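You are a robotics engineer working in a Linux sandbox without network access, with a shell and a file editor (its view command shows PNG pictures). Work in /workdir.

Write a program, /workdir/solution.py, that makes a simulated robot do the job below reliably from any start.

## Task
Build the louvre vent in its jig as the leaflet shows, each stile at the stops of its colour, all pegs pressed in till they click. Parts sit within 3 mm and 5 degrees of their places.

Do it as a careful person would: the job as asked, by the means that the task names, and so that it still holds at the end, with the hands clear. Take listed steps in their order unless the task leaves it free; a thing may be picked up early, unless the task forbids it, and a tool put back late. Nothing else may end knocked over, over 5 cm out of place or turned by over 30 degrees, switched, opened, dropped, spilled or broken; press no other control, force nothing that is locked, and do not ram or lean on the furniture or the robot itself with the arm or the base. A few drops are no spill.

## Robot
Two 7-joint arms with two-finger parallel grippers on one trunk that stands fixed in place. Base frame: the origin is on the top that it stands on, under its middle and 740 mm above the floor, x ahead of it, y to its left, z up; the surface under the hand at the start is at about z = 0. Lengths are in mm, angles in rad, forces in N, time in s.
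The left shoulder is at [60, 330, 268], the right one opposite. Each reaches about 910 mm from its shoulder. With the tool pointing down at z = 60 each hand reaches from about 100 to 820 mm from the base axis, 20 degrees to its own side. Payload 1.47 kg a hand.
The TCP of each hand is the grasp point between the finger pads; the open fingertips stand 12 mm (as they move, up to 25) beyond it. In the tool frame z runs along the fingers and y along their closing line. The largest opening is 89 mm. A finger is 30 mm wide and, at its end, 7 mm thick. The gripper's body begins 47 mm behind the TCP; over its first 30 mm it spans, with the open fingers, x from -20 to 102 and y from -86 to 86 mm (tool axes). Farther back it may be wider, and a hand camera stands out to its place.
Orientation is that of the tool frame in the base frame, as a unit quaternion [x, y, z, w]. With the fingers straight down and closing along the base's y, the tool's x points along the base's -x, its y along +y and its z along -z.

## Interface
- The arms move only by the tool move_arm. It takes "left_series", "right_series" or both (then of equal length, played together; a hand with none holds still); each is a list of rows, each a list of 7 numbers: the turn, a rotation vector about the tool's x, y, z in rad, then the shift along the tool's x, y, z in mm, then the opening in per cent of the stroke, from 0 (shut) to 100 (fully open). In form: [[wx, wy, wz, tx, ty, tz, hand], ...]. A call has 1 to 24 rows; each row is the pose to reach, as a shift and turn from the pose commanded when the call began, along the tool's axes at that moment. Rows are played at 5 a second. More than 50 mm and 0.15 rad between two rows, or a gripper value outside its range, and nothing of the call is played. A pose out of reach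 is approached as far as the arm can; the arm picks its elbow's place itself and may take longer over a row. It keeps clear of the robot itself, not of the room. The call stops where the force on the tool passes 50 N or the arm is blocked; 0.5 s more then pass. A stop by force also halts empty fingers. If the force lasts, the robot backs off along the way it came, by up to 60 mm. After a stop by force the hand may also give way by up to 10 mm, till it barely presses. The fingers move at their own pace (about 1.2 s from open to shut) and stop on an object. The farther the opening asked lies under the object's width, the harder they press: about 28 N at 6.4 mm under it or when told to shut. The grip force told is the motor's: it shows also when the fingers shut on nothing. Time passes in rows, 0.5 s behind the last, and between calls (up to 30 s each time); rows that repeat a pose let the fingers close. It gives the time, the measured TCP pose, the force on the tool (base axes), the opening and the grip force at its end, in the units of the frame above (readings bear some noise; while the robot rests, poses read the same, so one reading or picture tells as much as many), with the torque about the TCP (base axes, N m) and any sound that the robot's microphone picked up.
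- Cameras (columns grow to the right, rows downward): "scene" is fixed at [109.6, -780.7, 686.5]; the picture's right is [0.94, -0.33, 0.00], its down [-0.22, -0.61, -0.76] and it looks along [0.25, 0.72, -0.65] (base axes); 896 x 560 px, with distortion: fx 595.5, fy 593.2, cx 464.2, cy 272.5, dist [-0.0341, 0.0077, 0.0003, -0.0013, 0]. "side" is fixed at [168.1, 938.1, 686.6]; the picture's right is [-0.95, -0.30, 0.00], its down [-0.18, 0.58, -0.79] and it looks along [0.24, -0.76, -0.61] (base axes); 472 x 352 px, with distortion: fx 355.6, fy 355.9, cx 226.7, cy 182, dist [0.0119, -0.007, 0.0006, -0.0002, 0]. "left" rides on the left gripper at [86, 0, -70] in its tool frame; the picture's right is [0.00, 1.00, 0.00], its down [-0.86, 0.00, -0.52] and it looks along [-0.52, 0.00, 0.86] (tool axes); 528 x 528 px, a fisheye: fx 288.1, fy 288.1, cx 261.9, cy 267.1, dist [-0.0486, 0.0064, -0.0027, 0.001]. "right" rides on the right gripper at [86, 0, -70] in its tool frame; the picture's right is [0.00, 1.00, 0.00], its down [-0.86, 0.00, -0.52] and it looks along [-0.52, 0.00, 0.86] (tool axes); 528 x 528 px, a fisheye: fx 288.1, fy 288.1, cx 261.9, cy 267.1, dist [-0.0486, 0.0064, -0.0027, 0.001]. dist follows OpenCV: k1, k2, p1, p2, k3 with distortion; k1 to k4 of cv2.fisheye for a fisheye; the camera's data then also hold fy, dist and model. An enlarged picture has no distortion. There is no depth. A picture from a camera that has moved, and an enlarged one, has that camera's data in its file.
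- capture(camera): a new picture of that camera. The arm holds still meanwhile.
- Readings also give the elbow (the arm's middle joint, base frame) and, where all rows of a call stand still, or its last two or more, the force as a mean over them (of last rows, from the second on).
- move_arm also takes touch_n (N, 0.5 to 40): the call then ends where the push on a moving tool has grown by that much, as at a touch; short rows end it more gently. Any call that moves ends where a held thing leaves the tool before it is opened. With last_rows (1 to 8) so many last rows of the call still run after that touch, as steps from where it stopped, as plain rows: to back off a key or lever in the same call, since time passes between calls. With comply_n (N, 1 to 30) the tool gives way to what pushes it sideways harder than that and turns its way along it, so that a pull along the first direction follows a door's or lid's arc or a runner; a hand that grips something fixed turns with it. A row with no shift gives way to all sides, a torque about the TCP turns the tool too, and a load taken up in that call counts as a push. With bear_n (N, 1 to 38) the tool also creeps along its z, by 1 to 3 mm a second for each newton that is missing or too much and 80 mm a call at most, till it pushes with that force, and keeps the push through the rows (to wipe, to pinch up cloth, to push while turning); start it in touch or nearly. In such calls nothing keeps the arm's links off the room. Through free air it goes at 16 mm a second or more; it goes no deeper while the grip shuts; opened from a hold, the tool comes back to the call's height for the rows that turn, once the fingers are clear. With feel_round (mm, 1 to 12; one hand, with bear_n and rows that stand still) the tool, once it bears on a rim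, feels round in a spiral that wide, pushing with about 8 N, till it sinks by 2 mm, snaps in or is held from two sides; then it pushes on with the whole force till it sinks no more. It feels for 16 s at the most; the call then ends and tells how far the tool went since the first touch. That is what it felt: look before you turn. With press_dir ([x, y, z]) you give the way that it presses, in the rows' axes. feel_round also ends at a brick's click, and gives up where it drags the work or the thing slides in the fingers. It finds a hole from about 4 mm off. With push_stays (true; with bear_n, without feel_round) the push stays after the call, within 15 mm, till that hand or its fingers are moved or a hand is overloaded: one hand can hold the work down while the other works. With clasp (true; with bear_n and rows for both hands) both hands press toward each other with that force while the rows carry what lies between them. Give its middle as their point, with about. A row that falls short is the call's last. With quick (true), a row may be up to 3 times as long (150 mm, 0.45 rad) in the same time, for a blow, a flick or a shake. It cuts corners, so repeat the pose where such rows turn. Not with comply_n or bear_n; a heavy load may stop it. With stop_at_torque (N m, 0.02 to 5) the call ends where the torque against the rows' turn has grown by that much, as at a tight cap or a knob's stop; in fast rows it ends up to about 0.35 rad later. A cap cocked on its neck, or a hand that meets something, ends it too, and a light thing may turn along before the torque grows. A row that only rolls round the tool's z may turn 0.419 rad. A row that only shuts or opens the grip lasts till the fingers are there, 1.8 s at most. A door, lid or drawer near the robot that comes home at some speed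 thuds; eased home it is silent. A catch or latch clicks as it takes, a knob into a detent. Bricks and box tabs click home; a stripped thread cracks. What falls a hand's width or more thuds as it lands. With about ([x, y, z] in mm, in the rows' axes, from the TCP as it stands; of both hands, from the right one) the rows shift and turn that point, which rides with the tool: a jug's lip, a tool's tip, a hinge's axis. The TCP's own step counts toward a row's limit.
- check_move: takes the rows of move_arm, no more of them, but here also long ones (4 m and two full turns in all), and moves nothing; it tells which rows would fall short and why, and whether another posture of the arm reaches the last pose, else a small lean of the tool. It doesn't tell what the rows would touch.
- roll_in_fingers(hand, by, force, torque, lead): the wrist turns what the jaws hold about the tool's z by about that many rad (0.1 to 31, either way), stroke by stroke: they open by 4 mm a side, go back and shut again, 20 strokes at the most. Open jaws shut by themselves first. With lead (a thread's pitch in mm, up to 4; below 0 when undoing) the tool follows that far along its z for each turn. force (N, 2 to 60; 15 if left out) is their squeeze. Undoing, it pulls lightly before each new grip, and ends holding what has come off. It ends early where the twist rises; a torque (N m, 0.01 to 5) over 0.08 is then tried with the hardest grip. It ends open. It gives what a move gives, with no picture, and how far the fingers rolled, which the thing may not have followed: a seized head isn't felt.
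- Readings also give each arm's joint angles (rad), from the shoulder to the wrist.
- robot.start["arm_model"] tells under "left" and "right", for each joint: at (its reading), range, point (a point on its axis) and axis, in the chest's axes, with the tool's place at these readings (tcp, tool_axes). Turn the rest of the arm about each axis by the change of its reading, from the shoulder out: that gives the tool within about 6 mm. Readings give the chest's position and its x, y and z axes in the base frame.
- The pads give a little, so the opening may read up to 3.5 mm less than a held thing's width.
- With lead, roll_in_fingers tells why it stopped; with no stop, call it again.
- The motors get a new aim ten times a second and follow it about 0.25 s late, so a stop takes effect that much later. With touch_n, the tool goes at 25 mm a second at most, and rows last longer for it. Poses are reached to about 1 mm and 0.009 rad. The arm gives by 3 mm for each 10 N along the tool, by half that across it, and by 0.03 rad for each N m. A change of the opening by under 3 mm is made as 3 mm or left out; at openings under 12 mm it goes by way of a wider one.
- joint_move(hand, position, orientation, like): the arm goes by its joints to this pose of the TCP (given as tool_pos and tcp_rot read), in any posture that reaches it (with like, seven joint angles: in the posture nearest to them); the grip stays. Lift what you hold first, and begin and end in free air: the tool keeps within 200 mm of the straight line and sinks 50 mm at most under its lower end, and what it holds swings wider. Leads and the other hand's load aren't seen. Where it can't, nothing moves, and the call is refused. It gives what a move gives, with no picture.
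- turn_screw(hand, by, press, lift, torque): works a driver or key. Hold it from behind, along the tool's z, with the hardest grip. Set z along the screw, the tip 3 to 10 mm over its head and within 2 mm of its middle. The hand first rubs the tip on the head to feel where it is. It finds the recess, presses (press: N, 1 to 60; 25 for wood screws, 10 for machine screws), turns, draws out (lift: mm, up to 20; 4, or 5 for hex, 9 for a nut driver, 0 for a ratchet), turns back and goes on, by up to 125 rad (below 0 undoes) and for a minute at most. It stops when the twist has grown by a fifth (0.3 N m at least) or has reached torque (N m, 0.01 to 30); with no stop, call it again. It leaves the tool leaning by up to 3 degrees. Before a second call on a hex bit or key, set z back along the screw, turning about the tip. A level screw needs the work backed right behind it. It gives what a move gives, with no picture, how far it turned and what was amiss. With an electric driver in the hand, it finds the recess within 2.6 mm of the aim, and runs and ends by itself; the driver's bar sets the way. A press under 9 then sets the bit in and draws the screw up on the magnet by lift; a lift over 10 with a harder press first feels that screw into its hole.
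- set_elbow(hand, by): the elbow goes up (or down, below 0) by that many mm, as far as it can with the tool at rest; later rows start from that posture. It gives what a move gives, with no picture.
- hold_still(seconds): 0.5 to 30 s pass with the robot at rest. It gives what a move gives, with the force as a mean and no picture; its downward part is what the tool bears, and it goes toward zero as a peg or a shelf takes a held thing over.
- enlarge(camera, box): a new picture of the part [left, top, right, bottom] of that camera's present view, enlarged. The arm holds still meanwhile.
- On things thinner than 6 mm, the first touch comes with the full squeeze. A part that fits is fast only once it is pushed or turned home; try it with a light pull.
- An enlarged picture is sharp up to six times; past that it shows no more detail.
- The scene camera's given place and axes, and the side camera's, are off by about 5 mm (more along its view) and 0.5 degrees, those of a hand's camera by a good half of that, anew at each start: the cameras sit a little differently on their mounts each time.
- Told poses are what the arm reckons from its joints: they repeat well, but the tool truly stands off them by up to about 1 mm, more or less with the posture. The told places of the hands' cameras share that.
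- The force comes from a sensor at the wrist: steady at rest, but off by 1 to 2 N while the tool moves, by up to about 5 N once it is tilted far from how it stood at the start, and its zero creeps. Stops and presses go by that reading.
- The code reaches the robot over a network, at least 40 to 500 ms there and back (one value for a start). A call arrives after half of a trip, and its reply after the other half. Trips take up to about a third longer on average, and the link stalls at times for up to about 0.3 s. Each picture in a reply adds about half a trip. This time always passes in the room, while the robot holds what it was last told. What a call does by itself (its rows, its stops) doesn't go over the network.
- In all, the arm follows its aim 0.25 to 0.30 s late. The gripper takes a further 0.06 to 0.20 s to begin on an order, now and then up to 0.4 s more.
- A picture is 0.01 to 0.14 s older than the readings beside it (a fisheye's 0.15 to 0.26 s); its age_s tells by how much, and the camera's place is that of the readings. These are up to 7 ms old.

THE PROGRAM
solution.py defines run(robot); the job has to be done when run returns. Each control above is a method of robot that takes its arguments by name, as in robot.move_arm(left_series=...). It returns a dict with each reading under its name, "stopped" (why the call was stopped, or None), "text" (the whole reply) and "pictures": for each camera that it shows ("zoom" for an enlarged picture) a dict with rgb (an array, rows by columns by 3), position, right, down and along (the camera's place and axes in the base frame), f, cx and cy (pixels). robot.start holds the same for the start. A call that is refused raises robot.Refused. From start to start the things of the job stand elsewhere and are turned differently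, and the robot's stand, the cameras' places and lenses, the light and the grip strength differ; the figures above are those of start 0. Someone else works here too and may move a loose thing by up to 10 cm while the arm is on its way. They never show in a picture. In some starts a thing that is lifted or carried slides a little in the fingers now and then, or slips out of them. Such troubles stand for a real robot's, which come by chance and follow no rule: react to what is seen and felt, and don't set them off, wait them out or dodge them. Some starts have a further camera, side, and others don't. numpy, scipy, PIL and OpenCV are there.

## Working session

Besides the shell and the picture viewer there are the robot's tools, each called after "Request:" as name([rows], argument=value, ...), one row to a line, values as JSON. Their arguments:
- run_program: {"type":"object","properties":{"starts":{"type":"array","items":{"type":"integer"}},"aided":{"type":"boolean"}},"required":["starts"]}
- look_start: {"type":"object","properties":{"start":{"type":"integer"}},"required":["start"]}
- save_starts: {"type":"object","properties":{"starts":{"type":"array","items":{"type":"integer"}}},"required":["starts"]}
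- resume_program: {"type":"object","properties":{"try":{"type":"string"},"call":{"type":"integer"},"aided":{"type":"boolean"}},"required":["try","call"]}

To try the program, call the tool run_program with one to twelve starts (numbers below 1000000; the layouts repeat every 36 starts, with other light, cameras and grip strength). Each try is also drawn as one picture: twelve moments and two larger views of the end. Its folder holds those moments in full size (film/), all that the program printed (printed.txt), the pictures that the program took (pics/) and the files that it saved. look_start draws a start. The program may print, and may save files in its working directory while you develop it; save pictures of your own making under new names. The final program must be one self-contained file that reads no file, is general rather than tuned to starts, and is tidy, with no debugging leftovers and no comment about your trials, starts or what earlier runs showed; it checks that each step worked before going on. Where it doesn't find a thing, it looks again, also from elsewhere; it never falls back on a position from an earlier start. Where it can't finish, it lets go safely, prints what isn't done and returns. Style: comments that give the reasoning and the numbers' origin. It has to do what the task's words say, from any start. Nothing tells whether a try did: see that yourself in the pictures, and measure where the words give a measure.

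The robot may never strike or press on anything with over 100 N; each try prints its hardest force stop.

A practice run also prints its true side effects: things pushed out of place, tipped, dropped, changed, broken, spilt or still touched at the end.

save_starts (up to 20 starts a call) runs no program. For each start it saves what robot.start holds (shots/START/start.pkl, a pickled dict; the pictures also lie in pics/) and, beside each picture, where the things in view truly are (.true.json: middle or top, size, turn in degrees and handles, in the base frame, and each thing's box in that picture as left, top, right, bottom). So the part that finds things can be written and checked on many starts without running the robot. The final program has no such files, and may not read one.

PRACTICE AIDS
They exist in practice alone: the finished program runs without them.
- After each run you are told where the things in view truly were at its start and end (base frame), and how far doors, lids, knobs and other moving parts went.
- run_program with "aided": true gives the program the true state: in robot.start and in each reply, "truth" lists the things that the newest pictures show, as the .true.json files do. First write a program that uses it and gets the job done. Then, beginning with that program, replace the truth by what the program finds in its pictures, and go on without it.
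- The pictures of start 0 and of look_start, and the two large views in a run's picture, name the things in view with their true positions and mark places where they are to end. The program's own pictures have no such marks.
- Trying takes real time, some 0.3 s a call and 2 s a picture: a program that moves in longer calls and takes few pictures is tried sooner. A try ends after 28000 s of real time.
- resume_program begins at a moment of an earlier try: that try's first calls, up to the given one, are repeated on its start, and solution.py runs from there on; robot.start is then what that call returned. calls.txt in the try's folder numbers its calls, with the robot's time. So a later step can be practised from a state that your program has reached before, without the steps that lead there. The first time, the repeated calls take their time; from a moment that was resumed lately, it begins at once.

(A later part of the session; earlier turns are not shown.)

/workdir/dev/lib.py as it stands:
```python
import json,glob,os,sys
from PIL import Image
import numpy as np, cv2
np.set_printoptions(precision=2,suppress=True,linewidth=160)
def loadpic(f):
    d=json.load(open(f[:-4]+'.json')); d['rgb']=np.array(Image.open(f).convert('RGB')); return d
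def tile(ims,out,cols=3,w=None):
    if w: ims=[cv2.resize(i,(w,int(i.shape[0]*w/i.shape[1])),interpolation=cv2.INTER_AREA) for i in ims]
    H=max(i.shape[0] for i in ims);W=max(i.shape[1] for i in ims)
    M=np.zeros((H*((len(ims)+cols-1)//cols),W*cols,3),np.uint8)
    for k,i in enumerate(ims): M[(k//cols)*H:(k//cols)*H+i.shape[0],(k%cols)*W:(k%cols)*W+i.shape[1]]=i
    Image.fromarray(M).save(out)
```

```bash
cd /workdir && cat src/e_arm.py && cat dev/wrap.py dev/off.py dev/sub.py
```

```text
# ---------------------------------------------------------------------------------------------
# One arm. It takes and gives poses in the jig's frame, once it has been told where that is.
# ---------------------------------------------------------------------------------------------

class Arm:
    WRIST = 220.0       # the wrist lies about this far behind the TCP
    GIVE = np.array([0.15, 0.15, 0.3])      # mm for each newton, along the tool's axes

    def __init__(self, robot, side):
        self.robot, self.side = robot, side
        self.origin, self.mount, self.calibrated = np.eye(4), np.eye(4), False
        self.clicks = 0
        self.read(robot.start)
        self.aim, self.trust, self.opening = self.told, 1, self.gap
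        chest = pose(robot.start["chest position"], np.array(robot.start["chest axes"]).T)
        self.told_shoulder = apply(chest, robot.start["arm_model"][side]["point"][1])
        picture = robot.start["pictures"][side]
        self.tint = bench_tint(picture["rgb"])
        self.first_view = self.view_of(picture)
        self.camera = inv(self.told) @ self.first_view.told
        self.load = self.grip = None        # the thing in the fingers, and the tool's pose in it
        self.width = 0.0                    # what the opening read when it was gripped

    def read(self, reply):
        def reading(name):
            return np.array(reply[f"{self.side}_{name}"], float)

        self.told = pose(reading("tool_pos"), Rotation.from_quat(reading("tcp_rot")).as_matrix())
        self.force, self.gap, self.elbow = reading("force"), float(reading("finger_gap")), reading("elbow")
        self.stopped = reply["stopped"]
        self.clicks += any(sound in str(reply.get("heard")) for sound in ("snap", "click"))

    @property
    def tool(self):
        return inv(self.origin) @ self.told

    @property
    def aimed(self):
        return inv(self.origin) @ self.aim

    @property
    def shoulder(self):
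        return apply(inv(self.origin), self.told_shoulder)

    def posture(self, tool):
        """The tool's lean, its yaw, the last joint's twist, and the wrist as seen from the shoulder.

        The last joint ends where the camera points back at the shoulder, so the yaw is counted
        on from the opposite side: a way between two such yaws never passes that end.
        """
        fingers = tool[:3, 2]
        lean = unit(np.cross(-EZ, fingers)) * np.arccos(np.clip(-fingers[2], -1, 1))
        wrist = tool[:3, 3] - self.WRIST * fingers - self.shoulder
        outward = np.arctan2(wrist[1], wrist[0]) - np.pi
        twist = wrap(yaw_of(turn(-lean) @ tool @ DOWN) - outward)
        return lean, outward + twist, twist, wrist

    def strain(self, tool):
        """How awkward a pose is: 0 in the middle of the arm's ranges, infinite well outside."""
        _, _, twist, wrist = self.posture(tool)
        out, far = np.hypot(*wrist[:2]), np.linalg.norm(wrist)
        # check_move finds an upright tool in reach from about 190 to 710 mm off the shoulder.
        if out < 165 or far > 745 or abs(twist) > 2.9:
            return np.inf
        return max(0, 250 - out) / 20 + max(0, far - 520) / 50 + max(0, abs(twist) - 2) * 3 + abs(twist) / 10

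    def between(self, poses, stride, swing):
        """Poses from the first to the last, by way of the others, at most stride mm and swing rad apart."""
        path = []
        for start, end in zip(poses, poses[1:]):
            (lean0, yaw0), (lean1, yaw1) = self.posture(start)[:2], self.posture(end)[:2]
            angle = np.hypot(np.linalg.norm(lean1 - lean0) * 1.3, yaw1 - yaw0)
            count = int(np.ceil(max(apart(start, end) / stride, angle / swing, 1)))
            for part in np.arange(1, count + 1) / count:
                path.append(pose(start[:3, 3] + part * (end[:3, 3] - start[:3, 3]))
                            @ turn(lean0 + part * (lean1 - lean0))
                            @ turn(EZ, yaw0 + part * (yaw1 - yaw0)) @ DOWN)
        return path

    def rows(self, path):
        rows = [[*to_six(inv(self.aimed) @ tool).tolist(), min(100.0, self.opening / FULL_GAP * 100)]
                for tool in path]
        return {self.side + "_series": rows}

    def reaches(self, poses):
        path = self.between([self.aimed, *poses], 2000, 1.2)
        try:
            return "fall short" not in self.robot.check_move(**self.rows(path))["text"]
        except self.robot.Refused:
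            return False

    def move(self, *poses, opening=None, stride=40.0, **how):
        """Go through the poses. False if a touch or a force stopped the arm."""
        self.opening = self.opening if opening is None else float(opening)
        path = self.between([self.aimed, *poses], stride, 0.12)
        for first in range(0, len(path), 24):
            part = path[first:first + 24]
            self.read(self.robot.move_arm(**self.rows(part), **how))
            # Rows count from the last aim, which is not told. It is known as long as moves run
            # to their end; after a stop it is guessed from the pose and the force. Each pose
            # reached in free air then refines it: their mean evens out the joints' coarse steps.
            self.aim = self.origin @ part[-1]
            if self.stopped or "bear_n" in how:
                self.aim, self.trust = self.told @ shift(*(-self.GIVE * (self.force @ self.told[:3, :3]))), 0
            elif apart(self.aim, self.told) > 4 and np.linalg.norm(self.force) < 6:
                self.aim, self.trust = self.told, 0
            elif np.linalg.norm(self.force) < 3 and not how:
                self.trust = min(self.trust + 1, 6)
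                self.aim = self.aim @ from_six(to_six(inv(self.aim) @ self.told) / self.trust)
            if self.load and self.gap < self.width - 3:
                raise Trouble(f"the {self.load.shape.name} slipped out of the fingers")
            if self.stopped:
                return False
        return True

    def set_gap(self, opening):
        self.move(self.aimed, opening=opening)

    def raise_elbow(self):
        """Turns of the tool drag the elbow aside and down, until joints come to their ends."""
        wrist = apply(self.told, (0, 0, -self.WRIST)) - self.told_shoulder
        elbow = self.elbow - self.told_shoulder
        if abs(unit(np.cross(EZ, wrist)) @ unit(elbow - unit(wrist) * (unit(wrist) @ elbow))) > 0.35:
            self.read(self.robot.set_elbow(hand=self.side, by=250))

    def view_of(self, picture):
        fingers = [(self.tool @ middle, half + 1.0) for middle, half in hand_boxes(self.gap)[:8]]
        return View(picture, inv(self.origin), self.mount, fingers, self.tint)

    def look(self, points=None):
        """A new picture; an enlarged one of the points, if some are given."""
        if points is None:
            return self.view_of(self.robot.capture(camera=self.side)["pictures"][self.side])
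        pixels = self.first_view.project(apply(inv(self.tool @ self.camera), points))
        width = self.first_view.rgb.shape[1]
        half = np.clip(np.ptp(pixels, axis=0).max() / 2 + 15, width / 12, width / 3)
        middle = np.clip((pixels.min(0) + pixels.max(0)) / 2, half + 1, width - half - 1)
        frame = np.round(np.r_[middle - half, middle + half]).astype(int).tolist()
        return self.view_of(self.robot.enlarge(camera=self.side, box=frame)["pictures"]["zoom"])


# ======== development wrapper ========
import pickle, base64, time, traceback, zlib
np.set_printoptions(precision=2, suppress=True, linewidth=220)
DEV = dict(n=0, shown=0)
def fmt(a):
    if isinstance(a, (float, np.floating)): return f"{a:.2f}"
    if isinstance(a, np.ndarray) and a.shape == (6,): return f"<{np.degrees(a[:3]).round(1)} {a[3:].round(1)}>"
    return str(a).replace("\n", " / ")
NOTES = open("notes.txt", "w")
import builtins
def note(*args): builtins.print(f"[{DEV['n']}]", *map(fmt, args), file=NOTES, flush=True)
def print(*args, file=None, **kw):
    if file: return builtins.print(*args, file=file, **kw)
    note("!!", *args); builtins.print(f"[{DEV['n']}]", *args)
def show(view, things, tag):
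    s = 2 if view.rgb.shape[0] < 600 else 1
    im = cv2.resize(view.rgb.astype(np.uint8), None, fx=s, fy=s, interpolation=cv2.INTER_CUBIC)
    for k, t in enumerate(things):
        _, px, *_ = drawn_edges(view, t.shape, t.place, things[0].solids(0.5) if k else ())
        for u in px: cv2.circle(im, tuple(np.round(((u + 0.5) * s - 0.5) * 16).astype(int)), 14, (0, 255, 0) if k == 0 else (0, 200, 255), -1, cv2.LINE_AA, 4)
    DEV['shown'] += 1
    if DEV.get('truth') and tag != 'found':
        o = DEV['job'].active.origin; m = apply(o, things[0].middle)
        c = [t for t in DEV['truth'] if things[0].shape.name.split()[-1] in t['name'] and 'centre' in t]
        if c:
            t = min(c, key=lambda t: np.linalg.norm(t['centre'] - m)); np.linalg.norm(t['centre'] - m) < 25 and note("      true-est", tag, ((t['centre'] - m) @ o[:3, :3]).round(1))
    cv2.imwrite(f"o{DEV['n']:04d}_{tag}{DEV['shown'] if tag == 'found' else ''}.jpg", im[..., ::-1])
class Logged:
    def __init__(self, robot):
        self.r, self.start, self.Refused = robot, robot.start, robot.Refused
        self.log = open("log.txt", "w")
    def __getattr__(self, name):
        def call(**kw):
            DEV['n'] += 1
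            t = time.time()
            try: r = getattr(self.r, name)(**kw)
            except self.Refused as e:
                print(DEV['n'], name, "REFUSED", e, file=self.log, flush=True); note("REFUSED", name, e); raise
            side = next((k[:-7] for k in kw if k.endswith("_series")), kw.get("hand"))
            out = [DEV['n'], name, side, {k: (len(v) if k.endswith("_series") else v) for k, v in kw.items()}, f"{time.time() - t:.1f}s"]
            if side and side + "_tool_pos" in r:
                out += [r['clock']] + [np.array(r[f"{side}_{k}"]) for k in ("tool_pos", "force", "finger_gap", "joint angles")] + [r['stopped']]
                extra = {k: v for k, v in r.items() if k not in self.start and k != 'truth' and 'joints allow' not in k}
                if extra: out.append(extra)
            elif name == "check_move": out.append(r['text'][:200])
            if r.get('truth'): DEV['truth'] = r['truth']
            print(*out, file=self.log, flush=True)
            return r
        return call
SHAPES = {s.name: s for s in globals().copy().values() if isinstance(s, Shape)}
def dump(job, k):
    st = dict(k=k, n=DEV['n'], active=job.active and job.active.side, things=[(t.shape.name, {a: b for a, b in vars(t).items() if a != 'shape'}) for t in job.things],
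              arms=[{a: b for a, b in vars(arm).items() if a not in ('robot', 'first_view', 'load')} for arm in job.arms],
              first=[{a: b for a, b in job.arms[0].robot.start['pictures'][s].items() if a != 'rgb'} for s in ('right', 'left')],
              start={a: b for a, b in job.arms[0].robot.start.items() if a not in ('pictures', 'text', 'truth')})
    pickle.dump(st, open(f"state{k:02d}_{DEV['n']}.pkl", "wb"))
def run(robot):
    robot = Logged(robot); first = 0
    if STATE:
        st = pickle.loads(zlib.decompress(base64.b64decode(STATE)))
        robot.start = dict(st['start'], text='', pictures={s: dict(p, rgb=np.zeros((528, 528, 3), np.uint8) + 60) for s, p in zip(('right', 'left'), st['first'])})
    job = DEV['job'] = Job(robot)
    if STATE:
        first, DEV['n'] = st['k'], st['n']
        for arm, d in zip(job.arms, st['arms']):
            vars(arm).update(d)
            if arm.side == st['active']: job.active = arm
        for name, d in st['things']:
            t = Thing(SHAPES[name], None); vars(t).update(d); job.things.append(t)
    t0 = time.time()
    try:
        for k, (name, step) in enumerate(job.steps()):
            if k < first or any(s in name for s in SKIP): continue
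            if k >= LAST: break
            dump(job, k); note("=====", k, name, f"{time.time() - t0:.0f}s")
            (job.attempt(name, step) if hasattr(job, 'attempt') else step())
        else:
            dump(job, k + 1); note("===== ALL DONE")
    except Exception:
        print(traceback.format_exc()[-500:])
    if hasattr(job, 'finish') and LAST > 50: job.finish()
    print("end", k, name, f"{time.time() - t0:.0f}s", f"cpu {time.process_time():.0f}s")
# offline helpers: load the sources, views with a run's calibration
import sys; sys.path.insert(0,'/workdir/dev')
from lib import *
import pickle
def note(*a): print(*a)
def show(*a): pass
for _f in sorted(glob.glob('/workdir/src/*.py')): exec(compile(open(_f).read(),_f,'exec'))
CAM=pose((86,0,-70),np.array([[0,1,0],[-0.8558,0,-0.5173],[-0.5173,0,0.8558]]).T)
def state(run,k='*'): return pickle.load(open(sorted(glob.glob(f'/workdir/runs/{run}*/state{k}*.pkl'))[-1],'rb'))
def picfile(run,n):
    d=glob.glob(f'/workdir/runs/{run}*')[0]
    if not os.path.exists(d+'/log.txt'): return glob.glob(f'{d}/pics/{n:03d}_*.png')[0]
    ns=[int(l.split()[0]) for l in open(d+'/log.txt') if l.split()[1] in ('capture','enlarge')]
    fs=sorted(glob.glob(d+'/pics/*.png'),key=lambda f:int(os.path.basename(f).split('_')[0]))
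    return fs[len(fs)-len(ns):][ns.index(n)]
def getview(run,n,arm,gap=88.8):
    f=picfile(run,n)
    v=View(loadpic(f),inv(arm['origin']),arm['mount'],[],arm['tint'])
    v.tool=inv(arm['origin'])@v.told@inv(CAM); v.blockers=[(v.tool@m,h+1) for m,h in hand_boxes(gap)[:8]]
    return v
def overlay(view,items,s=2,others=()):
    im=cv2.resize(view.rgb.astype(np.uint8),None,fx=s,fy=s,interpolation=cv2.INTER_CUBIC)
    for shape,place in items:
        _,px,*_=drawn_edges(view,shape,place,others)
        for u in px: cv2.circle(im,tuple(np.round(((u+0.5)*s-0.5)*16).astype(int)),14,(0,255,0),-1,cv2.LINE_AA,4)
    return im
import re
SH={s.name:s for s in list(globals().values()) if isinstance(s,Shape)}
def p6(t):
    v=np.array([float(x) for x in re.findall(r'-?\d+\.?\d*(?:e-?\d+)?',t)][:6]); v[:3]=np.radians(v[:3]); return from_six(v)
def f6(m): a=to_six(m); return f"<{np.degrees(a[:3]).round(1)} {a[3:].round(1)}>"
def events(run):
    d=glob.glob(f'/workdir/runs/{run}*')[0]; st=state(run); arms={a['side']:a for a in st['arms']}
    for l in open(d+'/notes.txt'):
        m=re.match(r'\[(\d+)\] (\w+) (.*)',l)
        if not m: continue
        n,kind,rest=int(m[1]),m[2],m[3]
        if kind=='take': grip=p6(rest); wd=[float(x) for x in re.findall(r'\d+\.?\d*',rest[rest.index('>'):].replace('float64',''))]
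        if kind=='confirm':
            m=re.match(r'(.*) (left|right) ',rest); shape,side=SH[m[1]],m[2]
        if kind in('confirm','held'): yield n,kind,shape,arms[side],grip,wd,rest
def sub(f,*pairs):
    f='/workdir/'+f
    s=open(f).read()
    for a,b in zip(pairs[::2],pairs[1::2]):
        assert s.count(a)==1,(f,a,s.count(a)); s=s.replace(a,b)
    open(f,'w').write(s)
```

```bash
cd /workdir && cat src/f_bench.py
```

```text
# ---------------------------------------------------------------------------------------------
# The bench: what stands on it, and how a hand gets about without touching it
# ---------------------------------------------------------------------------------------------

class Thing:
    def __init__(self, shape, place, fixed=False):
        self.shape, self.place = shape, place
        self.fixed = fixed      # part of the room, or already in its place in the vent
        self.clicked = False

    @property
    def middle(self):
        return apply(self.place, self.shape.middle)

    def solids(self, grow=0.0):
        return self.shape.solids(self.place, grow)


# How a thing can rest: its pose but for x, y and yaw, the height of its top, and the share of its
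# edges that a true find shows (look-alikes stay below it).
Rest = namedtuple("Rest", "pose top share")
RESTS = {
    RED_STILE: [Rest(np.eye(4), 40, 0.6)],
    BLUE_STILE: [Rest(np.eye(4), 40, 0.6)],
    RAIL: [Rest(np.eye(4), 40, 0.62)],
    SLAT: [Rest(shift(z=30), 52, 0.55)],
    BLOCK: [Rest(np.eye(4), BLOCK_TOP, 0.6)],
    BEAD: [Rest(np.eye(4), 12, 0.65)],
    CORNER_PEG: [],
    BUTTON_PEG: [Rest(shift(7, 0, 7.85) @ turn(EY, np.radians(79)) @ shift(z=-26), 6, 0.6)],
}
KIT = {RED_STILE: 1, BLUE_STILE: 1, RAIL: 2, SLAT: 5, BLOCK: 1, BEAD: 2, CORNER_PEG: 4, BUTTON_PEG: 4}


def in_axes_of(place, turns, shifts):
    """A spread that is given about and along the bench's axes, in the axes of a thing."""
    mix = place[:3, :3].T ** 2
    return np.sqrt(np.r_[mix @ np.square(turns), mix @ np.square(shifts)])


class Bench:
    def __init__(self, robot):
        self.arms = [Arm(robot, side) for side in ("right", "left")]
        self.active = None
        self.things = []
        self.lost_at = np.zeros(3)      # where a thing was last known to be before it went missing

    def all(self, shape, fixed=None):
        return [thing for thing in self.things if thing.shape is shape and fixed in (None, thing.fixed)]

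    def solids(self, *but):
        return [one for thing in self.things if thing not in but and thing.shape is not POST
                for one in thing.solids(-0.25)]

    # ----- Getting about

    def room(self, tool, gap, but=None, load=()):
        """How far the hand, and the boxes that it carries, stay from all other things."""
        boxes = [*hand_boxes(gap), *load]
        # Only the fingers may come down to the bench itself.
        room = min(60, *((tool @ middle)[2, 3] - np.abs((tool @ middle)[2, :3]) @ half for middle, half in boxes[4:]))
        for thing in self.things:
            if thing is not but and np.linalg.norm(thing.place[:3, 3] - tool[:3, 3]) < thing.shape.radius + 330:
                centre = apply(inv(tool), thing.place[:3, 3])[None]
                near = [one for one in (load if thing.shape is POST else boxes)
                        if distances(centre, [one])[0] < thing.shape.radius + room]
                if near:
                    room = min(room, distances(apply(inv(tool) @ thing.place, thing.shape.skin), near).min())
        return room

    def route(self, arm, goal, gap):
        """Up, across and down: the lowest way that keeps 25 mm from everything, else the freest."""
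        load = arm.load.shape.solids(inv(arm.grip)) if arm.load else ()
        start, routes = arm.aimed, []
        for height, round_about in itertools.product((110, 140, 170, 230, 340), (False, True)):
            way = [shift(z=max(0, height - end[2, 3])) @ end for end in (start, goal)]
            if round_about:
                # Half way there, 380 mm from the shoulder: clear of the arm's foot and the leaflet.
                steps = arm.between(way, 20, 0.1)
                hub = steps[len(steps) // 2]
                out = hub[:2, 3] - arm.shoulder[:2]
                way.insert(1, shift(*(380 * unit(out) - out)) @ hub)
            steps = arm.between(way, 35, 0.3)[:-1]
            room = min([self.room(tool, gap, arm.load, load) for tool in steps], default=60)
            cramped = min([np.hypot(*arm.posture(tool)[3][:2]) for tool in steps], default=200) < 170
            routes.append((min(room, 25) - 10 * cramped, -len(routes), way))
            if routes[-1][0] == 25:
                break
        return [tool for tool in max(routes)[2] if apart(tool, start) > 1 and apart(tool, goal) > 1] + [goal]

    def travel(self, arm, goal, opening=None):
        self.use(arm)
        way = self.route(arm, goal, max(arm.gap, opening or 0))
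        if not arm.move(*way, goal, opening=opening):       # the last pose twice, to come to rest
            raise Trouble(f"the {arm.side} hand was stopped on its way: {arm.stopped}")
        arm.raise_elbow()
        if apart(arm.tool, goal) > 2.5 or angle_apart(arm.tool, goal) > 0.03:
            arm.move(goal, goal)
            if apart(arm.tool, goal) > 2.5 or angle_apart(arm.tool, goal) > 0.03:
                raise Trouble(f"the {arm.side} hand fell short of its aim")

    def park(self, arm):
        """Out to the arm's own side, 330 mm up: higher than the leaflets, clear of the other arm."""
        side = 1 if arm.side == "left" else -1
        place = flat(arm.told_shoulder[0] + 260, arm.told_shoulder[1] + 190 * side, 330, 0.6 * side + np.pi)
        goal = inv(arm.origin) @ place @ DOWN
        if apart(arm.tool, goal) > 20:
            arm.move(*self.route(arm, goal, arm.gap))
            arm.raise_elbow()

    def use(self, arm):
        """One arm works at a time. It is calibrated before its first job."""
        if arm is not self.active:
            for other in self.arms:
                if other is not arm:
                    self.park(other)
            self.active = arm
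        if self.things and not arm.calibrated:
            arm.calibrated = True
            self.calibrate(arm)

    def view_pose(self, arm, point, distance, yaw, slant):
        """The camera looks at the point from that far, slant rad off the plumb line."""
        tool = turn(EZ, yaw) @ turn(EY, np.arctan2(-arm.camera[0, 2], arm.camera[2, 2]) - slant) @ DOWN
        return pose(point - distance * (tool @ arm.camera)[:3, 2] - (tool @ arm.camera)[:3, 3]) @ tool

    def look_over(self, point, height, shun=None):
        """Bring a camera over a point, or as near to that as a hand gets, and return its arm.

        With shun, a bearing, the camera comes from another side than that.
        """
        options = []
        for arm, yaw, back in itertools.product(self.arms, np.arange(12) * np.pi / 6, (0, 70, 140, 210)):
            spot = point[:2] + back * unit(arm.shoulder[:2] + (380, 0) - point[:2])
            # The hand hides what lies far toward the fingers, so the point is kept 12 degrees
            # from the camera's plumb line.
            tool = flat(*spot, height + CAMERA_AT[2], yaw) @ shift(CAMERA_AT[0] - 0.2 * height) @ DOWN
            cost = (arm.strain(tool) + back / 25 + 2.5 * (arm is not self.active) + angle_apart(arm.tool, tool) / 4
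                    + 4 * (shun is not None and abs(wrap(yaw - shun)) < 1.2))
            options.append((cost, len(options), arm, tool))
        for cost, _, arm, tool in sorted(options):
            if cost < np.inf and self.room(tool, FULL_GAP) > 25:
                self.use(arm)
                if arm.reaches([tool]):
                    self.travel(arm, tool, FULL_GAP)
                    return arm
        raise Trouble("no hand can look at that place")

    # ----- The jig, and each camera's calibration on it

    def jig_views(self):
        """The pictures from the start, then new ones from high up, near and far from each shoulder."""
        for arm in self.arms:
            yield arm.first_view
        for arm, (x, y) in itertools.product(self.arms, ((340, -200), (340, 100), (480, -100))):
            side = 1 if arm.side == "left" else -1
            self.travel(arm, flat(*(arm.shoulder[:2] + (x, y * side)), 380, np.pi) @ DOWN, FULL_GAP)
            yield arm.look()

    def find_jig(self):
        """From here on, all poses are in the jig's frame."""
        for view in self.jig_views():
            plan = Plan(view, view.eye + 100 * view.frame[:3, 2], 420, PLATE, 2.0)
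            for guess in plan.search(JIG, np.eye(4), 2, 0.04):
                guess = max(guess, guess @ HALF_TURN, key=lambda place: plan.looks_like(JIG, place, np.mean))
                place, share = fit([view], JIG, guess, [0.005, 0.005, 0.04, 5, 5, 4], 5)
                if share > 0.55 and plan.looks_like(JIG, place, np.mean) > 0.3:
                    origin = flat(*place[:2, 3], 0, yaw_of(place))
                    for arm in self.arms:
                        arm.origin = origin
                    feet = [(0, 0)] + [arm.told_shoulder[:2] for arm in self.arms]
                    self.things = [Thing(JIG, np.eye(4), True)]
                    self.things += [Thing(POST, inv(origin) @ shift(*foot), True) for foot in feet]
                    return
        raise Trouble("the jig was not found")

    def find_leaflet(self):
        """It is the one tall thing near the work. Until it is found, the hands stay above it."""
        for spot in ((60, 0), (100, -150), (100, 150)):
            view = self.look_over(np.array(spot, float), 420).look()
            for guess in Plan(view, (150, spot[1]), 400, 0, 3.0).search(LEAFLET, np.eye(4), 3, 0.03):
                place, share = fit([view], LEAFLET, guess, [0.002, 0.03, 0.04, 20, 20, 1], 18)
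                if share > 0.78:
                    self.things.append(Thing(LEAFLET, place, True))
                    return
        raise Trouble("the leaflet was not found")

    def calibrate(self, arm):
        """The camera's true place on the hand, and the jig's in this arm's reckoning.

        The jig is measured from several sides and slants. Only the right camera place makes all
        these measurements agree.
        """
        outward = np.arctan2(*-arm.shoulder[1::-1]) + np.pi
        cameras, jigs = [], []
        for twist, slant in ((1.7, 0.15), (1.7, 0.85), (0, 0.55), (0, 0.1), (-1.7, 0.15), (-1.7, 0.85)):
            tools = [self.view_pose(arm, PLATE * EZ + np.r_[out * unit(-arm.shoulder[:2]), 0], 270, outward + twist, slant)
                     for out in (0, 50, -50, 100)]
            tool = min(tools, key=arm.strain)
            if self.room(tool, FULL_GAP) < 25 or not arm.reaches([tool]):
                continue
            self.travel(arm, tool, FULL_GAP)
            view, others = arm.look(), self.solids(*self.all(JIG))
            place, _ = fit([view], JIG, np.eye(4), [0.02] * 3 + [8] * 3, 10, others)
            place, share = fit([view], JIG, place, [0.02] * 3 + [8] * 3, 2, others)
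            if share > 0.45:
                cameras.append(view.told)
                jigs.append(inv(view.frame) @ place)
        if len(jigs) < 3:
            raise Trouble(f"the {arm.side} camera could not be calibrated")

        def misses(twelve):
            mount, origin = from_six(twelve[:6]), arm.origin @ from_six(twelve[6:])
            errors = [to_six(inv(origin) @ camera @ mount @ jig) / ([0.002] * 3 + [0.4] * 3)
                      for camera, jig in zip(cameras, jigs)]
            return np.concatenate([*errors, twelve[:6] / ([0.006] * 3 + [4] * 3)])

        best = optimize.least_squares(misses, np.zeros(12), x_scale=([0.01] * 3 + [1] * 3) * 2, loss="soft_l1")
        arm.mount, arm.origin = from_six(best.x[:6]), arm.origin @ from_six(best.x[6:])
        note("calib", arm.side, len(jigs), best.x[:3] * 1000, best.x[3:6], best.x[6:9] * 1000, best.x[9:], np.abs(best.fun).max())

    # ----- The loose parts

    def measure(self, view, thing, reach=4.0, but=None):
        """Fit a resting thing anew. Returns its pose and the share of its edges that were found."""
        others = self.solids(thing, but)
        spin = min(0.1, reach / thing.shape.radius)
        spread = in_axes_of(thing.place, (0.01, 0.01, spin), (reach, reach, 1.0))
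        if thing.shape is SLAT:
            spread[[0, 1, 5]] = 0.06, 0, 1.5        # its slot in the rack lets it lean, but holds it level
        return fit([view], thing.shape, thing.place, spread, reach, others)

    def overlaps(self, shape, place):
        points = apply(place, shape.skin)
        return [thing for thing in self.things
                if (thing.shape, shape) != (RACK, SLAT) and (distances(points, thing.solids()) < -1.5).mean() > 0.03]

    def search(self, view, shape, centre, radius):
        """Add to the known things what the view shows of this shape."""
        small = shape.radius < 60
        for rest in RESTS[shape]:
            plan = Plan(view, centre, radius, rest.top, 1.25 if small else 2.0)
            finds = []
            for guess in plan.search(shape, rest.pose, KIT[shape] + 3, 0.13 if small else 0.04):
                thing = Thing(shape, guess)
                thing.place, share = self.measure(view, thing, 2.0 if small else 5.0)
                looks = plan.looks_like(shape, thing.place)
                in_sight = view.sees(apply(thing.place, shape.skin)).mean()
                note("cand", shape.name, thing.middle, share, looks, in_sight) if share > 0.45 and looks > 0.1 else 0
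                if share > rest.share and looks > 0.25 and in_sight > 0.85:
                    finds.append((share + looks / 4, len(finds), thing))
            for _, _, thing in sorted(finds, reverse=True):
                if len(self.all(shape)) < KIT[shape] and not self.overlaps(shape, thing.place):
                    self.things.append(thing)
                    show(view, [thing], "found")

    def search_block(self):
        """Which pegs stand in the block's holes."""
        for block in self.all(BLOCK):
            arm = self.look_over(block.middle, 210)
            view = arm.look(np.vstack([apply(shift(z=z) @ block.place, BLOCK.body(1e4)) for z in (0, 38)]))
            block.place = max((self.measure(view, Thing(BLOCK, block.place @ spin), but=block) for spin in (np.eye(4), HALF_TURN)),
                              key=lambda result: result[1])[0]
            top = np.median(view.brightness(apply(block.place, [(x, 0, BLOCK_TOP) for x in BLOCK_HOLES])))
            for x, y in itertools.product(BLOCK_HOLES, (18, -18)):
                foot = block.place @ shift(x, y, BLOCK_FLOOR)
                # A pale peg fills its hole with light; a black one shows by its outline.
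                light = np.median(view.brightness(apply(foot, lattice(box(-2, 2, -2, 2, 12, 12), 2)))) / top
                share = fit([view], BUTTON_PEG, foot, [0.03, 0.03, 0, 0.7, 0.7, 0.7], 1.5, block.solids(-0.25))[1]
                shape = CORNER_PEG if y > 0 and light > 0.45 else BUTTON_PEG if share > 0.5 else None
                note("hole", x, y, light, share)
                if shape in self.missing(KIT) and self.overlaps(shape, foot) in ([], [block]):
                    self.things.append(Thing(shape, foot))

    def missing(self, shapes):
        return [shape for shape in shapes if len(self.all(shape)) < KIT[shape]]

    def survey(self, shapes, spots, height):
        """Look over one spot after another, until nothing of these shapes is missing."""
        for spot in spots:
            if not self.missing(shapes):
                break
            view = self.look_over(np.array(spot, float), height).look()
            for shape in self.missing(shapes):
                self.search(view, shape, spot, 1.1 * height)
```

```bash
cd /workdir && cat src/g_steps.py; cat dev/lib.py | head -60; ls dev runs
```

```text
# ---------------------------------------------------------------------------------------------
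# Grips: the tool's pose in a thing's frame. The fingers always close along the thing's y.
# ---------------------------------------------------------------------------------------------

Grip = namedtuple("Grip", "tool width opening cost")


def fingers_at(point, yaw, lean, width):
    """The tool that closes square to yaw, leans toward yaw, and has its fingertips' lowest edge
    level with the point. Both ways round: with the camera behind and in front."""
    ends = shift(*point) @ turn(EZ, yaw) @ shift(z=15 * abs(np.sin(lean))) @ turn(EY, lean)
    return [ends @ flip @ DOWN @ shift(z=-fingertip(width)) for flip in (np.eye(4), HALF_TURN)]


def bar_grips(thing):
    """From above and across a long part: by its middle, or off it and leaning where room is short."""
    width, level, play, furthest = {RED_STILE: (32, 18, 14, 60), BLUE_STILE: (32, 18, 14, 60), RAIL: (30, 27, 14, 45),
                                    BEAD: (32, 1.8, 14, 75), SLAT: (8, 2, 10, 40)}[thing.shape]
    grips = []
    for along, lean, spare in itertools.product(np.linspace(-furthest, furthest, 5), (0, -0.25, 0.25), (play, 6)):
        cost = abs(along) / 30 + abs(lean) * 8 + (spare < play)
        grips += [Grip(tool @ shift(-12 * (thing.shape is SLAT)), width, width + spare, cost) for tool in fingers_at((along, 0, level), 0, lean, width)]
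    return grips


def standing_grips(peg):
    """From above, by the top of a peg that stands in a hole."""
    level = peg.shape.length - 11
    return [Grip(tool, peg.shape.width, peg.shape.width + 10, abs(lean) * 8)
            for yaw, lean in itertools.product(np.arange(6) * np.pi / 6, (0, -0.25, 0.25))
            for tool in fingers_at((0, 0, level), yaw, lean, peg.shape.width)]


def lying_grips(peg, along, level, leans, width):
    """Across a lying peg, so that the fingertips' edge crosses its axis that far from its tip."""
    point, axis = apply(peg.place, along * EZ), peg.place[:3, 2]
    yaw, grips = np.arctan2(axis[1], axis[0]), []
    for lean, spare in itertools.product(leans, (10, 5)):
        # The fingertips' lowest corner is at level, and the crossing that far up along their edge.
        up = min((point[2] - level) / max(np.sin(lean), 0.01), 30)
        middle = flat(*point[:2], level, yaw) @ shift((up - 15) * np.cos(lean))
        tool = fingers_at(middle[:3, 3], yaw, lean, width)[0]
        grips.append(Grip(inv(peg.place) @ tool, width, width + spare, abs(lean - max(leans)) * 4 + (spare < 10)))
    return grips


def standing(thing):
    return thing.place[2, 2] > 0.9


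def fitting_grips(thing):
    """The grips with which a part can go into its seat."""
    if not isinstance(thing.shape, Peg):
        return bar_grips(thing)
    if standing(thing):
        return standing_grips(thing)
    return lying_grips(thing, thing.shape.length - 13.5, 1.5, (0.85, 0.72, 0.6), thing.shape.width)


def carrying_grips(thing):
    """All the grips with which a part can at least be moved."""
    if not isinstance(thing.shape, Peg) or standing(thing):
        return fitting_grips(thing)
    point, axis = apply(thing.place, (thing.shape.length - 7) * EZ), thing.place[:3, 2]
    yaw, width = np.arctan2(axis[1], axis[0]), thing.shape.width
    return [Grip(inv(thing.place) @ tool, width, width + spare, abs(along) / 8 + abs(lean) * 4 + (spare < 10))
            for along, lean, spare in itertools.product((0, -12, 12), (0, -0.25, 0.25), (10, 5))
            for tool in fingers_at(apply(flat(*point[:2], 1.5, yaw), along * EX), yaw, lean, width)]


def pressing_grips(peg):
    """The shut fingertips on a peg's top."""
    return [Grip(tool @ shift(z=15 * abs(np.tan(lean))), 0, 0, abs(lean) * 16)
            for yaw, lean in itertools.product(np.arange(6) * np.pi / 6, (0, -0.2, 0.2))
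            for tool in fingers_at((0, 0, peg.shape.length), yaw, lean, 0)]


def turns_of(shape, seat):
    """All the poses in which a part fills its seat."""
    count = 12 if isinstance(shape, Peg) else 2 if shape.symmetric else 1
    return [seat @ turn(EZ, 2 * np.pi * k / count) for k in range(count)]


class Job(Bench):

    # ----- Taking

    def awkward(self, arm, tool, gap, thing):
        strain = arm.strain(tool)
        room = self.room(tool, gap, thing) if strain < np.inf else 0
        return strain + max(0, 5 - room) if room > 0.5 else np.inf

    def seat_for(self, arm, thing, grip, width, seats):
        """Of the seats, the one that this arm serves best with this grip; None if there is none."""
        costs = [self.awkward(arm, seat @ grip, width + 6, thing) for seat in seats]
        for k in np.argsort(costs)[:3]:
            if costs[k] < np.inf and arm.reaches([shift(z=60) @ seats[k] @ grip, seats[k] @ grip]):
                return seats[k]
        return None

    def plan(self, thing, grips, seats):
        """An arm and a grip that can both take the thing and bring it to one of the seats."""
        options = []
        for arm, grip in itertools.product(self.arms, grips):
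            cost = (grip.cost + 1 * (arm is not self.active) + arm.strain(thing.place @ grip.tool)
                    + min(arm.strain(seat @ grip.tool) for seat in seats))
            options.append((cost, len(options), arm, grip))
        # Room is slow to reckon, so it is added only for options that could still be the best.
        checked = []
        for bound, k, arm, grip in sorted(options) + [(np.inf, -1, None, None)]:
            while checked and min(checked)[0] <= bound:
                checked.sort()
                _, _, best_arm, best = checked.pop(0)
                self.use(best_arm)
                tool = thing.place @ best.tool
                if (best_arm.reaches([tool @ shift(z=-70), tool])
                        and self.seat_for(best_arm, thing, best.tool, best.width, seats) is not None):
                    return best_arm, best
            if bound == np.inf:
                return None
            cost = (grip.cost + 1 * (arm is not self.active) + self.awkward(arm, thing.place @ grip.tool, grip.opening, thing))
            if cost < np.inf:
                cost += min(self.awkward(arm, seat @ grip.tool, grip.width + 6, thing) for seat in seats)
            if cost < np.inf:
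                checked.append((cost, k, arm, grip))

    def look_at(self, arm, thing):
        if isinstance(thing.shape, Peg):
            return arm.look(apply(thing.place, thing.shape.body(1e4) * 1.3))
        return arm.look()

    def lose(self, thing, why):
        self.things.remove(thing)
        self.lost_at = thing.middle
        return Trouble(f"the {thing.shape.name} {why}")

    def confirm(self, arm, thing, reach):
        """Measure a resting thing from where the hand is. False if it is not there any more."""
        view = self.look_at(arm, thing)
        place, share = self.measure(view, thing, reach)
        note("confirm", thing.shape.name, arm.side, share, to_six(inv(thing.place) @ place))
        show(view, [Thing(thing.shape, place)], "take")
        if share > (0.3 if thing.shape is CORNER_PEG else 0.5):
            thing.place = place
            return True
        return False

    def take(self, thing, arm, grip):
        """Look at the thing from 70 mm before it, feel the way down, look again, grip and lift."""
        note("take", to_six(grip.tool), grip[1:])
        self.travel(arm, thing.place @ grip.tool @ shift(z=-70), grip.opening)
        if not self.confirm(arm, thing, 4.0):
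            raise self.lose(thing, "is not where it was seen")
        tool = thing.place @ grip.tool
        arm.move(tool @ shift(z=-45), tool, tool, touch_n=6)
        if apart(arm.tool, tool) > 2.5 or not self.confirm(arm, thing, 1.0):
            arm.move(tool @ shift(z=-70))
            raise self.lose(thing, "did not come between the fingers")
        arm.set_gap(0)
        if not grip.width - 4.5 < arm.gap < grip.width + 2:
            arm.set_gap(grip.opening)
            arm.move(tool @ shift(z=-70))
            raise self.lose(thing, "was not gripped")
        arm.load, arm.grip, arm.width = thing, inv(thing.place) @ arm.tool, arm.gap
        arm.taken_from = thing.place
        way_out = thing.place[:3, 2] if thing.shape is SLAT else EZ
        arm.move(pose(35 * way_out) @ arm.aimed, stride=12)

    # ----- Putting

    def vent(self):
        """The jig and all that is built into it so far, as one shape."""
        vent = Shape("vent")
        for thing in self.things:
            if thing.fixed and thing.shape not in (POST, LEAFLET, RACK):
                vent.add(apply(thing.place, thing.shape.points), thing.shape.tangents @ thing.place[:3, :3].T)
                vent.boxes += thing.solids()
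        return vent

    def sight(self, view, others):
        """Where the vent appears in this view. The arm's own errors change with its posture."""
        seen, share = fit([view], self.vent(), np.eye(4), [0.003, 0.003, 0.004, 1.2, 1.2, 1.2], 2.5, others)
        note("sight", share, to_six(seen))
        return seen

    def hold_over(self, arm, hover, holder=None):
        """Hold the load at hover, and see how it sits in the fingers and where the vent is."""
        thing = arm.load
        self.travel(arm, hover @ arm.grip)
        thing.place = arm.tool @ inv(arm.grip)
        view = self.look_at(arm, thing)
        turns, shifts = (np.sqrt(arm.grip[:3, :3] ** 2 @ np.square(spread)) for spread in ((0.01, 0.06, 0.01), (3, 0.7, 2)))
        if thing.shape is SLAT:
            turns[1] = 0
        place, share = fit([view], thing.shape, thing.place, np.r_[turns, shifts], 3.0)
        note("held", share, to_six(inv(thing.place) @ place))
        if share < (0.6 if thing.shape is SLAT else 0.4):
            raise Trouble(f"the {thing.shape.name} is not in the fingers as it was")
        thing.place, arm.grip = place, inv(place) @ arm.tool
        seen = self.sight(view, thing.solids(0.5))
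        if holder:
            place, share = fit([view], holder.shape, seen @ holder.place, [0.001, 0.001, 0.005, 1, 1, 0.2], 1.5,
                               thing.solids(0.5) + [(seen @ m, h) for m, h in self.solids(holder, thing)])
            note("holder", share, to_six(inv(seen @ holder.place) @ place))
            seen = place @ inv(holder.place)
        show(view, [thing, Thing(self.vent(), seen)], "held")
        return seen

    def let_go(self, arm):
        thing = arm.load
        thing.place = arm.tool @ inv(arm.grip)
        arm.load = None
        arm.set_gap(arm.width + 7)
        arm.move(arm.aimed @ shift(z=-25), stride=12)

    def lay_down(self, arm, place, hover=35):
        """Set the load down by touch, at a place where it can rest."""
        thing = arm.load
        self.travel(arm, shift(z=hover) @ place @ arm.grip)
        arm.move(shift(z=-2) @ place @ arm.grip, stride=5, touch_n=4)
        self.let_go(arm)
        thing.place = place

    def inspect(self, arm, thing, seat):
        """Measure a part that was let go, against the vent. Returns how far it is off its seat."""
        self.travel(arm, arm.aimed @ shift(z=-35), FULL_GAP)
        view = self.look_at(arm, thing)
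        seen = self.sight(view, thing.solids(0.5))
        place, share = fit([view], thing.shape, seen @ seat, [0.02, 0.02 * (thing.shape is not SLAT), 0.02] + [2] * 3, 3.0, [(seen @ m, h - 0.25) for m, h in self.vent().boxes] if isinstance(thing.shape, Peg) else ())
        show(view, [Thing(thing.shape, place), Thing(self.vent(), seen)], "inspect")
        thing.place = inv(seen) @ place
        off = np.linalg.norm(apply(thing.place, thing.shape.body(1e4)) - apply(seat, thing.shape.body(1e4)), axis=1).max()
        note("inspect", thing.shape.name, share, to_six(inv(seat) @ thing.place), off)
        return off if share > 0.4 else np.inf

    def free_places(self, thing, grips_of, seats):
        """Places on the bare bench from which the thing could be brought to one of the seats."""
        rest = inv(shift(*thing.middle[:2])) @ thing.place
        others = [one for other in self.things if other is not thing for one in other.solids()]
        spots = np.array(list(itertools.product(range(-120, 121, 40), range(-440, 441, 40), [10])), float)
        clear = distances(spots, others) - thing.shape.radius
        options = []
        for spot, yaw in itertools.product(spots[np.argsort(-np.minimum(clear, 60) + np.linalg.norm(spots, axis=1) / 20)[:12]], np.arange(8) * np.pi / 4):
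            place = flat(*spot[:2], 0, yaw) @ rest
            options.append((np.linalg.norm(spot - thing.middle) / 100, len(options), place))
        grips = grips_of(thing)
        good = []
        for _, _, place in sorted(options):
            ways = [(grip.cost + arm.strain(place @ grip.tool) + min(arm.strain(seat @ grip.tool) for seat in seats), k, j)
                    for j, arm in enumerate(self.arms) for k, grip in enumerate(grips) if grip.cost == 0]
            cost, k, j = min(ways)
            if cost < 3 and self.room(place @ grips[k].tool, grips[k].opening, thing) > 12:
                good.append(place)
            if len(good) > 11:
                break
        return good

    def move_clear(self, thing, seats):
        """Lay a thing that can't be gripped as its seat needs, or not by the right arm, somewhere better."""
        places = self.free_places(thing, fitting_grips, seats)
        choice = places and self.plan(thing, carrying_grips(thing), places)
        if not choice:
            raise Trouble(f"no hand can get at the {thing.shape.name}")
        arm, grip = choice
        self.take(thing, arm, grip)
        self.lay_down(arm, self.seat_for(arm, thing, arm.grip, grip.width, places))

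    def fetch(self, shape, seat):
        """Take a loose part. Returns the arm, and the seat turned as suits that arm."""
        if shape in self.missing(KIT):
            self.survey([shape], [self.lost_at[:2]], 300)
        loose, seats = sorted(self.all(shape, False), key=lambda thing: apart(thing.place, seat)), turns_of(shape, seat)
        if not loose:
            raise Trouble(f"no {shape.name} was found")
        for thing in loose + loose[:1]:
            choice = self.plan(thing, fitting_grips(thing), seats)
            if choice:
                arm, grip = choice
                self.take(thing, arm, grip)
                return arm, self.seat_for(arm, thing, arm.grip, grip.width, seats)
            if thing is loose[-1]:
                self.move_clear(loose[0], seats)
        raise Trouble(f"no hand can bring the {shape.name} to its place")

    def lay_in(self, shape, seat, way):
        """way: the part's poses as it goes in, in the seat's frame; the first is where to look."""
        arm, turned = self.fetch(shape, seat)
        thing = arm.load
        way = [seat @ step @ inv(seat) @ turned for step in way]
        for _ in range(3):
            seen = self.hold_over(arm, way[0])
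            arm.move(seen @ way[1] @ arm.grip)
            arm.move(*[seen @ step @ arm.grip for step in way[2:]], stride=4, touch_n=12)
            short = (inv(seen @ turned) @ arm.tool @ inv(arm.grip))[2, 3]
            note("in", to_six(inv(seen @ turned) @ arm.tool @ inv(arm.grip)), arm.force)
            if short < 3:
                break
            arm.move(seen @ turned @ shift(z=apart(way[0], turned)) @ arm.grip, stride=8)
        else:
            raise Trouble(f"the {shape.name} does not go into its seat")
        self.let_go(arm)
        if self.inspect(arm, thing, turned) > 3.5:
            raise Trouble(f"the {shape.name} is not in its seat")
        thing.fixed = True

    def put_stile(self, shape, side):
        self.lay_in(shape, flat(STILE_X * side, 0, PLATE, -np.pi / 2), [shift(z=22), shift(z=14), shift(z=-2.5)])

    def put_slat(self, k):
        ends = [apply(stile.place, (k * GROOVE_PITCH + GROOVE_MOUTH, 0, 40)) for stile in self.all(RED_STILE) + self.all(BLUE_STILE)]
        mouth = pose((ends[0] + ends[1]) / 2) @ turn(EZ, np.arctan2(*(ends[1] - ends[0])[1::-1]))
        seat = mouth @ turn(EX, np.pi / 4) @ shift(z=22 - GROOVE_LENGTH)
        way = [shift(x, y, z) @ turn(EY, tip) for x, y, z, tip in (
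            (-1.5, 1.5, 68, 0.05), (-1.5, 1.5, 61, 0.05), (-1.5, 1.5, 52, 0.05), (1.5, 1.5, 52, 0.05), (1.5, 1.5, 48.5, 0),
            (1.0, -0.8, 47.5, 0), (0, -0.6, 40, 0), (0, 0, 30, 0), (0, 0, -3, 0))]
        self.lay_in(SLAT, seat, way)

    def put_rail(self, side):
        tip = turn(EY, 0.04)
        out = 1.5 * side
        way = [shift(-1.5, out, 34) @ tip, shift(-1.5, out, 28) @ tip, shift(-1.5, out, 20.5) @ tip, shift(1.6, out, 20.5) @ tip,
               shift(1.0, out, 14), shift(0, out / 3, 5), shift(0, 0, -2.5)]
        self.lay_in(RAIL, shift(0, RAIL_Y * side, PLATE), way)

    def put_bead(self, stile):
        self.lay_in(BEAD, stile.place @ shift(z=40), [shift(z=10), shift(z=5), shift(z=-1.5)])

    def put_peg(self, shape, holder, mouth):
        """Stand a peg in its hole, as deep as the fingers let it go."""
        arm, turned = self.fetch(shape, holder.place @ mouth @ shift(z=-10))
        peg, clicks = arm.load, arm.clicks
        mouth = inv(holder.place) @ turned @ shift(z=10)
        for feel in (False, True, True):
            hole = self.hold_over(arm, holder.place @ mouth @ shift(z=8), holder) @ holder.place @ mouth
            fingers = np.vstack([lattice(one, 1e4) for one in hand_boxes(arm.gap)[:2]])
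            depth = min(apply(arm.grip, fingers)[:, 2].min() - 1.5, PEG_DEPTH[shape] - 11)
            arm.move(hole @ shift(z=3) @ arm.grip)
            arm.move(hole @ shift(z=-depth) @ arm.grip, stride=3, touch_n=5)
            note("in", depth, to_six(inv(hole) @ arm.tool @ inv(arm.grip)), arm.force)
            if feel and (inv(hole) @ arm.tool @ inv(arm.grip))[2, 3] > 2 - min(depth, 24):
                arm.move(*[arm.aimed] * 3, bear_n=8, feel_round=3, press_dir=(-arm.aimed[2, :3]).tolist())
                note("felt", to_six(inv(hole) @ arm.tool @ inv(arm.grip)), arm.force)
                arm.move(arm.tool)
            if (inv(hole) @ arm.tool @ inv(arm.grip))[2, 3] < 3 - min(depth, 25):
                break
            arm.move(shift(z=8 + depth) @ arm.tool, stride=8)
        else:
            raise Trouble(f"the {shape.name} does not go into its hole")
        self.let_go(arm)
        peg.place = holder.place @ mouth @ shift(z=-depth)
        peg.fixed, peg.clicked = True, arm.clicks > clicks
        show(self.look_at(arm, peg), [peg], "freed")

    def press_peg(self, shape, holder, mouth):
        """Press a peg with the shut fingertips until it clicks."""
        seat = holder.place @ mouth @ shift(z=-PEG_DEPTH[shape])
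        if not any(apart(peg.place, seat) < 30 for peg in self.all(shape, True)):
            self.put_peg(shape, holder, mouth)
        peg = min(self.all(shape, True), key=lambda peg: apart(peg.place, seat))
        if peg.clicked:
            return
        choice = self.plan(peg, pressing_grips(peg), [seat])
        if choice is None:
            raise Trouble(f"no hand can press the {shape.name}")
        arm, grip = choice
        home = shift(z=seat[2, 3] - peg.place[2, 3]) @ peg.place @ grip.tool
        clicks = arm.clicks
        self.travel(arm, shift(z=22) @ home, 0)
        arm.move(shift(z=-3) @ home, stride=5, touch_n=3)
        note("touch", to_six(inv(home) @ arm.tool), arm.force)
        for force in (22, 38):
            if arm.stopped or force > 22:
                arm.move(*[arm.aimed] * 10, bear_n=force, comply_n=1)
                note("press", to_six(inv(home) @ arm.tool), arm.force, arm.clicks - clicks)
            proud = arm.tool[2, 3] - home[2, 3]
            if arm.clicks > clicks or not -2 < proud < 10.5:
                break
        arm.move(shift(z=25) @ home)
        peg.place, peg.clicked = shift(z=max(proud, 0)) @ seat, arm.clicks > clicks
        if not peg.clicked:
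            if proud < -2:
                raise self.lose(peg, "is not in its hole")
            peg.fixed = proud < 10.5
            raise Trouble(f"the {shape.name} did not click")

    def attempt(self, name, step):
        for _ in range(4):
            try:
                return step()
            except Trouble as trouble:
                print(f"{name}: {trouble}")
                for arm in self.arms:
                    if arm.load and arm.gap < arm.width - 3:
                        arm.load.place = arm.tool @ inv(arm.grip)
                        self.lose(arm.load, "")
                        arm.load = None
                    if arm.load:
                        arm.move(shift(z=50) @ arm.aimed)
                        self.lay_down(arm, arm.taken_from, 75)
        raise Trouble(name)

    def prepare(self):
        self.find_jig()
        self.find_leaflet()
        self.survey([RED_STILE, BLUE_STILE, RAIL], [(0, -300), (-100, -350), (100, -350)], 380)
        self.survey([SLAT, BLOCK, BEAD, BUTTON_PEG], [(-40, 330), (160, 330), (0, 500)], 360)
        slats = self.all(SLAT)
        self.things.append(Thing(RACK, flat(*np.mean([slat.middle[:2] for slat in slats], 0), 0, yaw_of(slats[0].place)), True))
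        self.search_block()

    def steps(self):
        yield "look round", self.prepare
        yield "red stile", lambda: self.put_stile(RED_STILE, -1)
        yield "blue stile", lambda: self.put_stile(BLUE_STILE, 1)
        for k in range(-2, 3):
            yield f"slat {k + 3}", functools.partial(self.put_slat, k)
        for side in (-1, 1):
            yield "rail", functools.partial(self.put_rail, side)
        for step, rail, x in itertools.product((self.put_peg, self.press_peg), self.all(RAIL), (-STILE_X, STILE_X)):
            yield "corner peg", functools.partial(step, CORNER_PEG, rail, shift(x, 0, 40))
        for stile in self.all(RED_STILE) + self.all(BLUE_STILE):
            yield "cover bead", functools.partial(self.put_bead, stile)
        for step, bead, x in itertools.product((self.put_peg, self.press_peg), self.all(BEAD), (-BUTTON_Y, BUTTON_Y)):
            yield "button peg", functools.partial(step, BUTTON_PEG, bead, shift(x, 0, 12))

    def finish(self):
        for arm in self.arms:
            self.park(arm)
import json,glob,os,sys
from PIL import Image
import numpy as np, cv2
np.set_printoptions(precision=2,suppress=True,linewidth=160)
def loadpic(f):
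    d=json.load(open(f[:-4]+'.json')); d['rgb']=np.array(Image.open(f).convert('RGB')); return d
def tile(ims,out,cols=3,w=None):
    if w: ims=[cv2.resize(i,(w,int(i.shape[0]*w/i.shape[1])),interpolation=cv2.INTER_AREA) for i in ims]
    H=max(i.shape[0] for i in ims);W=max(i.shape[1] for i in ims)
    M=np.zeros((H*((len(ims)+cols-1)//cols),W*cols,3),np.uint8)
    for k,i in enumerate(ims): M[(k//cols)*H:(k//cols)*H+i.shape[0],(k%cols)*W:(k%cols)*W+i.shape[1]]=i
    Image.fromarray(M).save(out)
dev:
base.py
col.py
cv.py
geo.py
geo2.py
he0.pkl
lib.py
m1.py
m2.py
m3.py
off.py
sub.py
t_find.py
t_find2.py
t_find3.py
wrap.py
x1.py
x2.py
x3.py
x4.py
x5.py
x6.py
x7.py

runs:
002_start0
003_start0
004_start0
005_start0
006_start0
007_start0
008_start0
009_start0
010_start0
011_start0
012_start0
013_start0
014_start1
014_start2
014_start5
```

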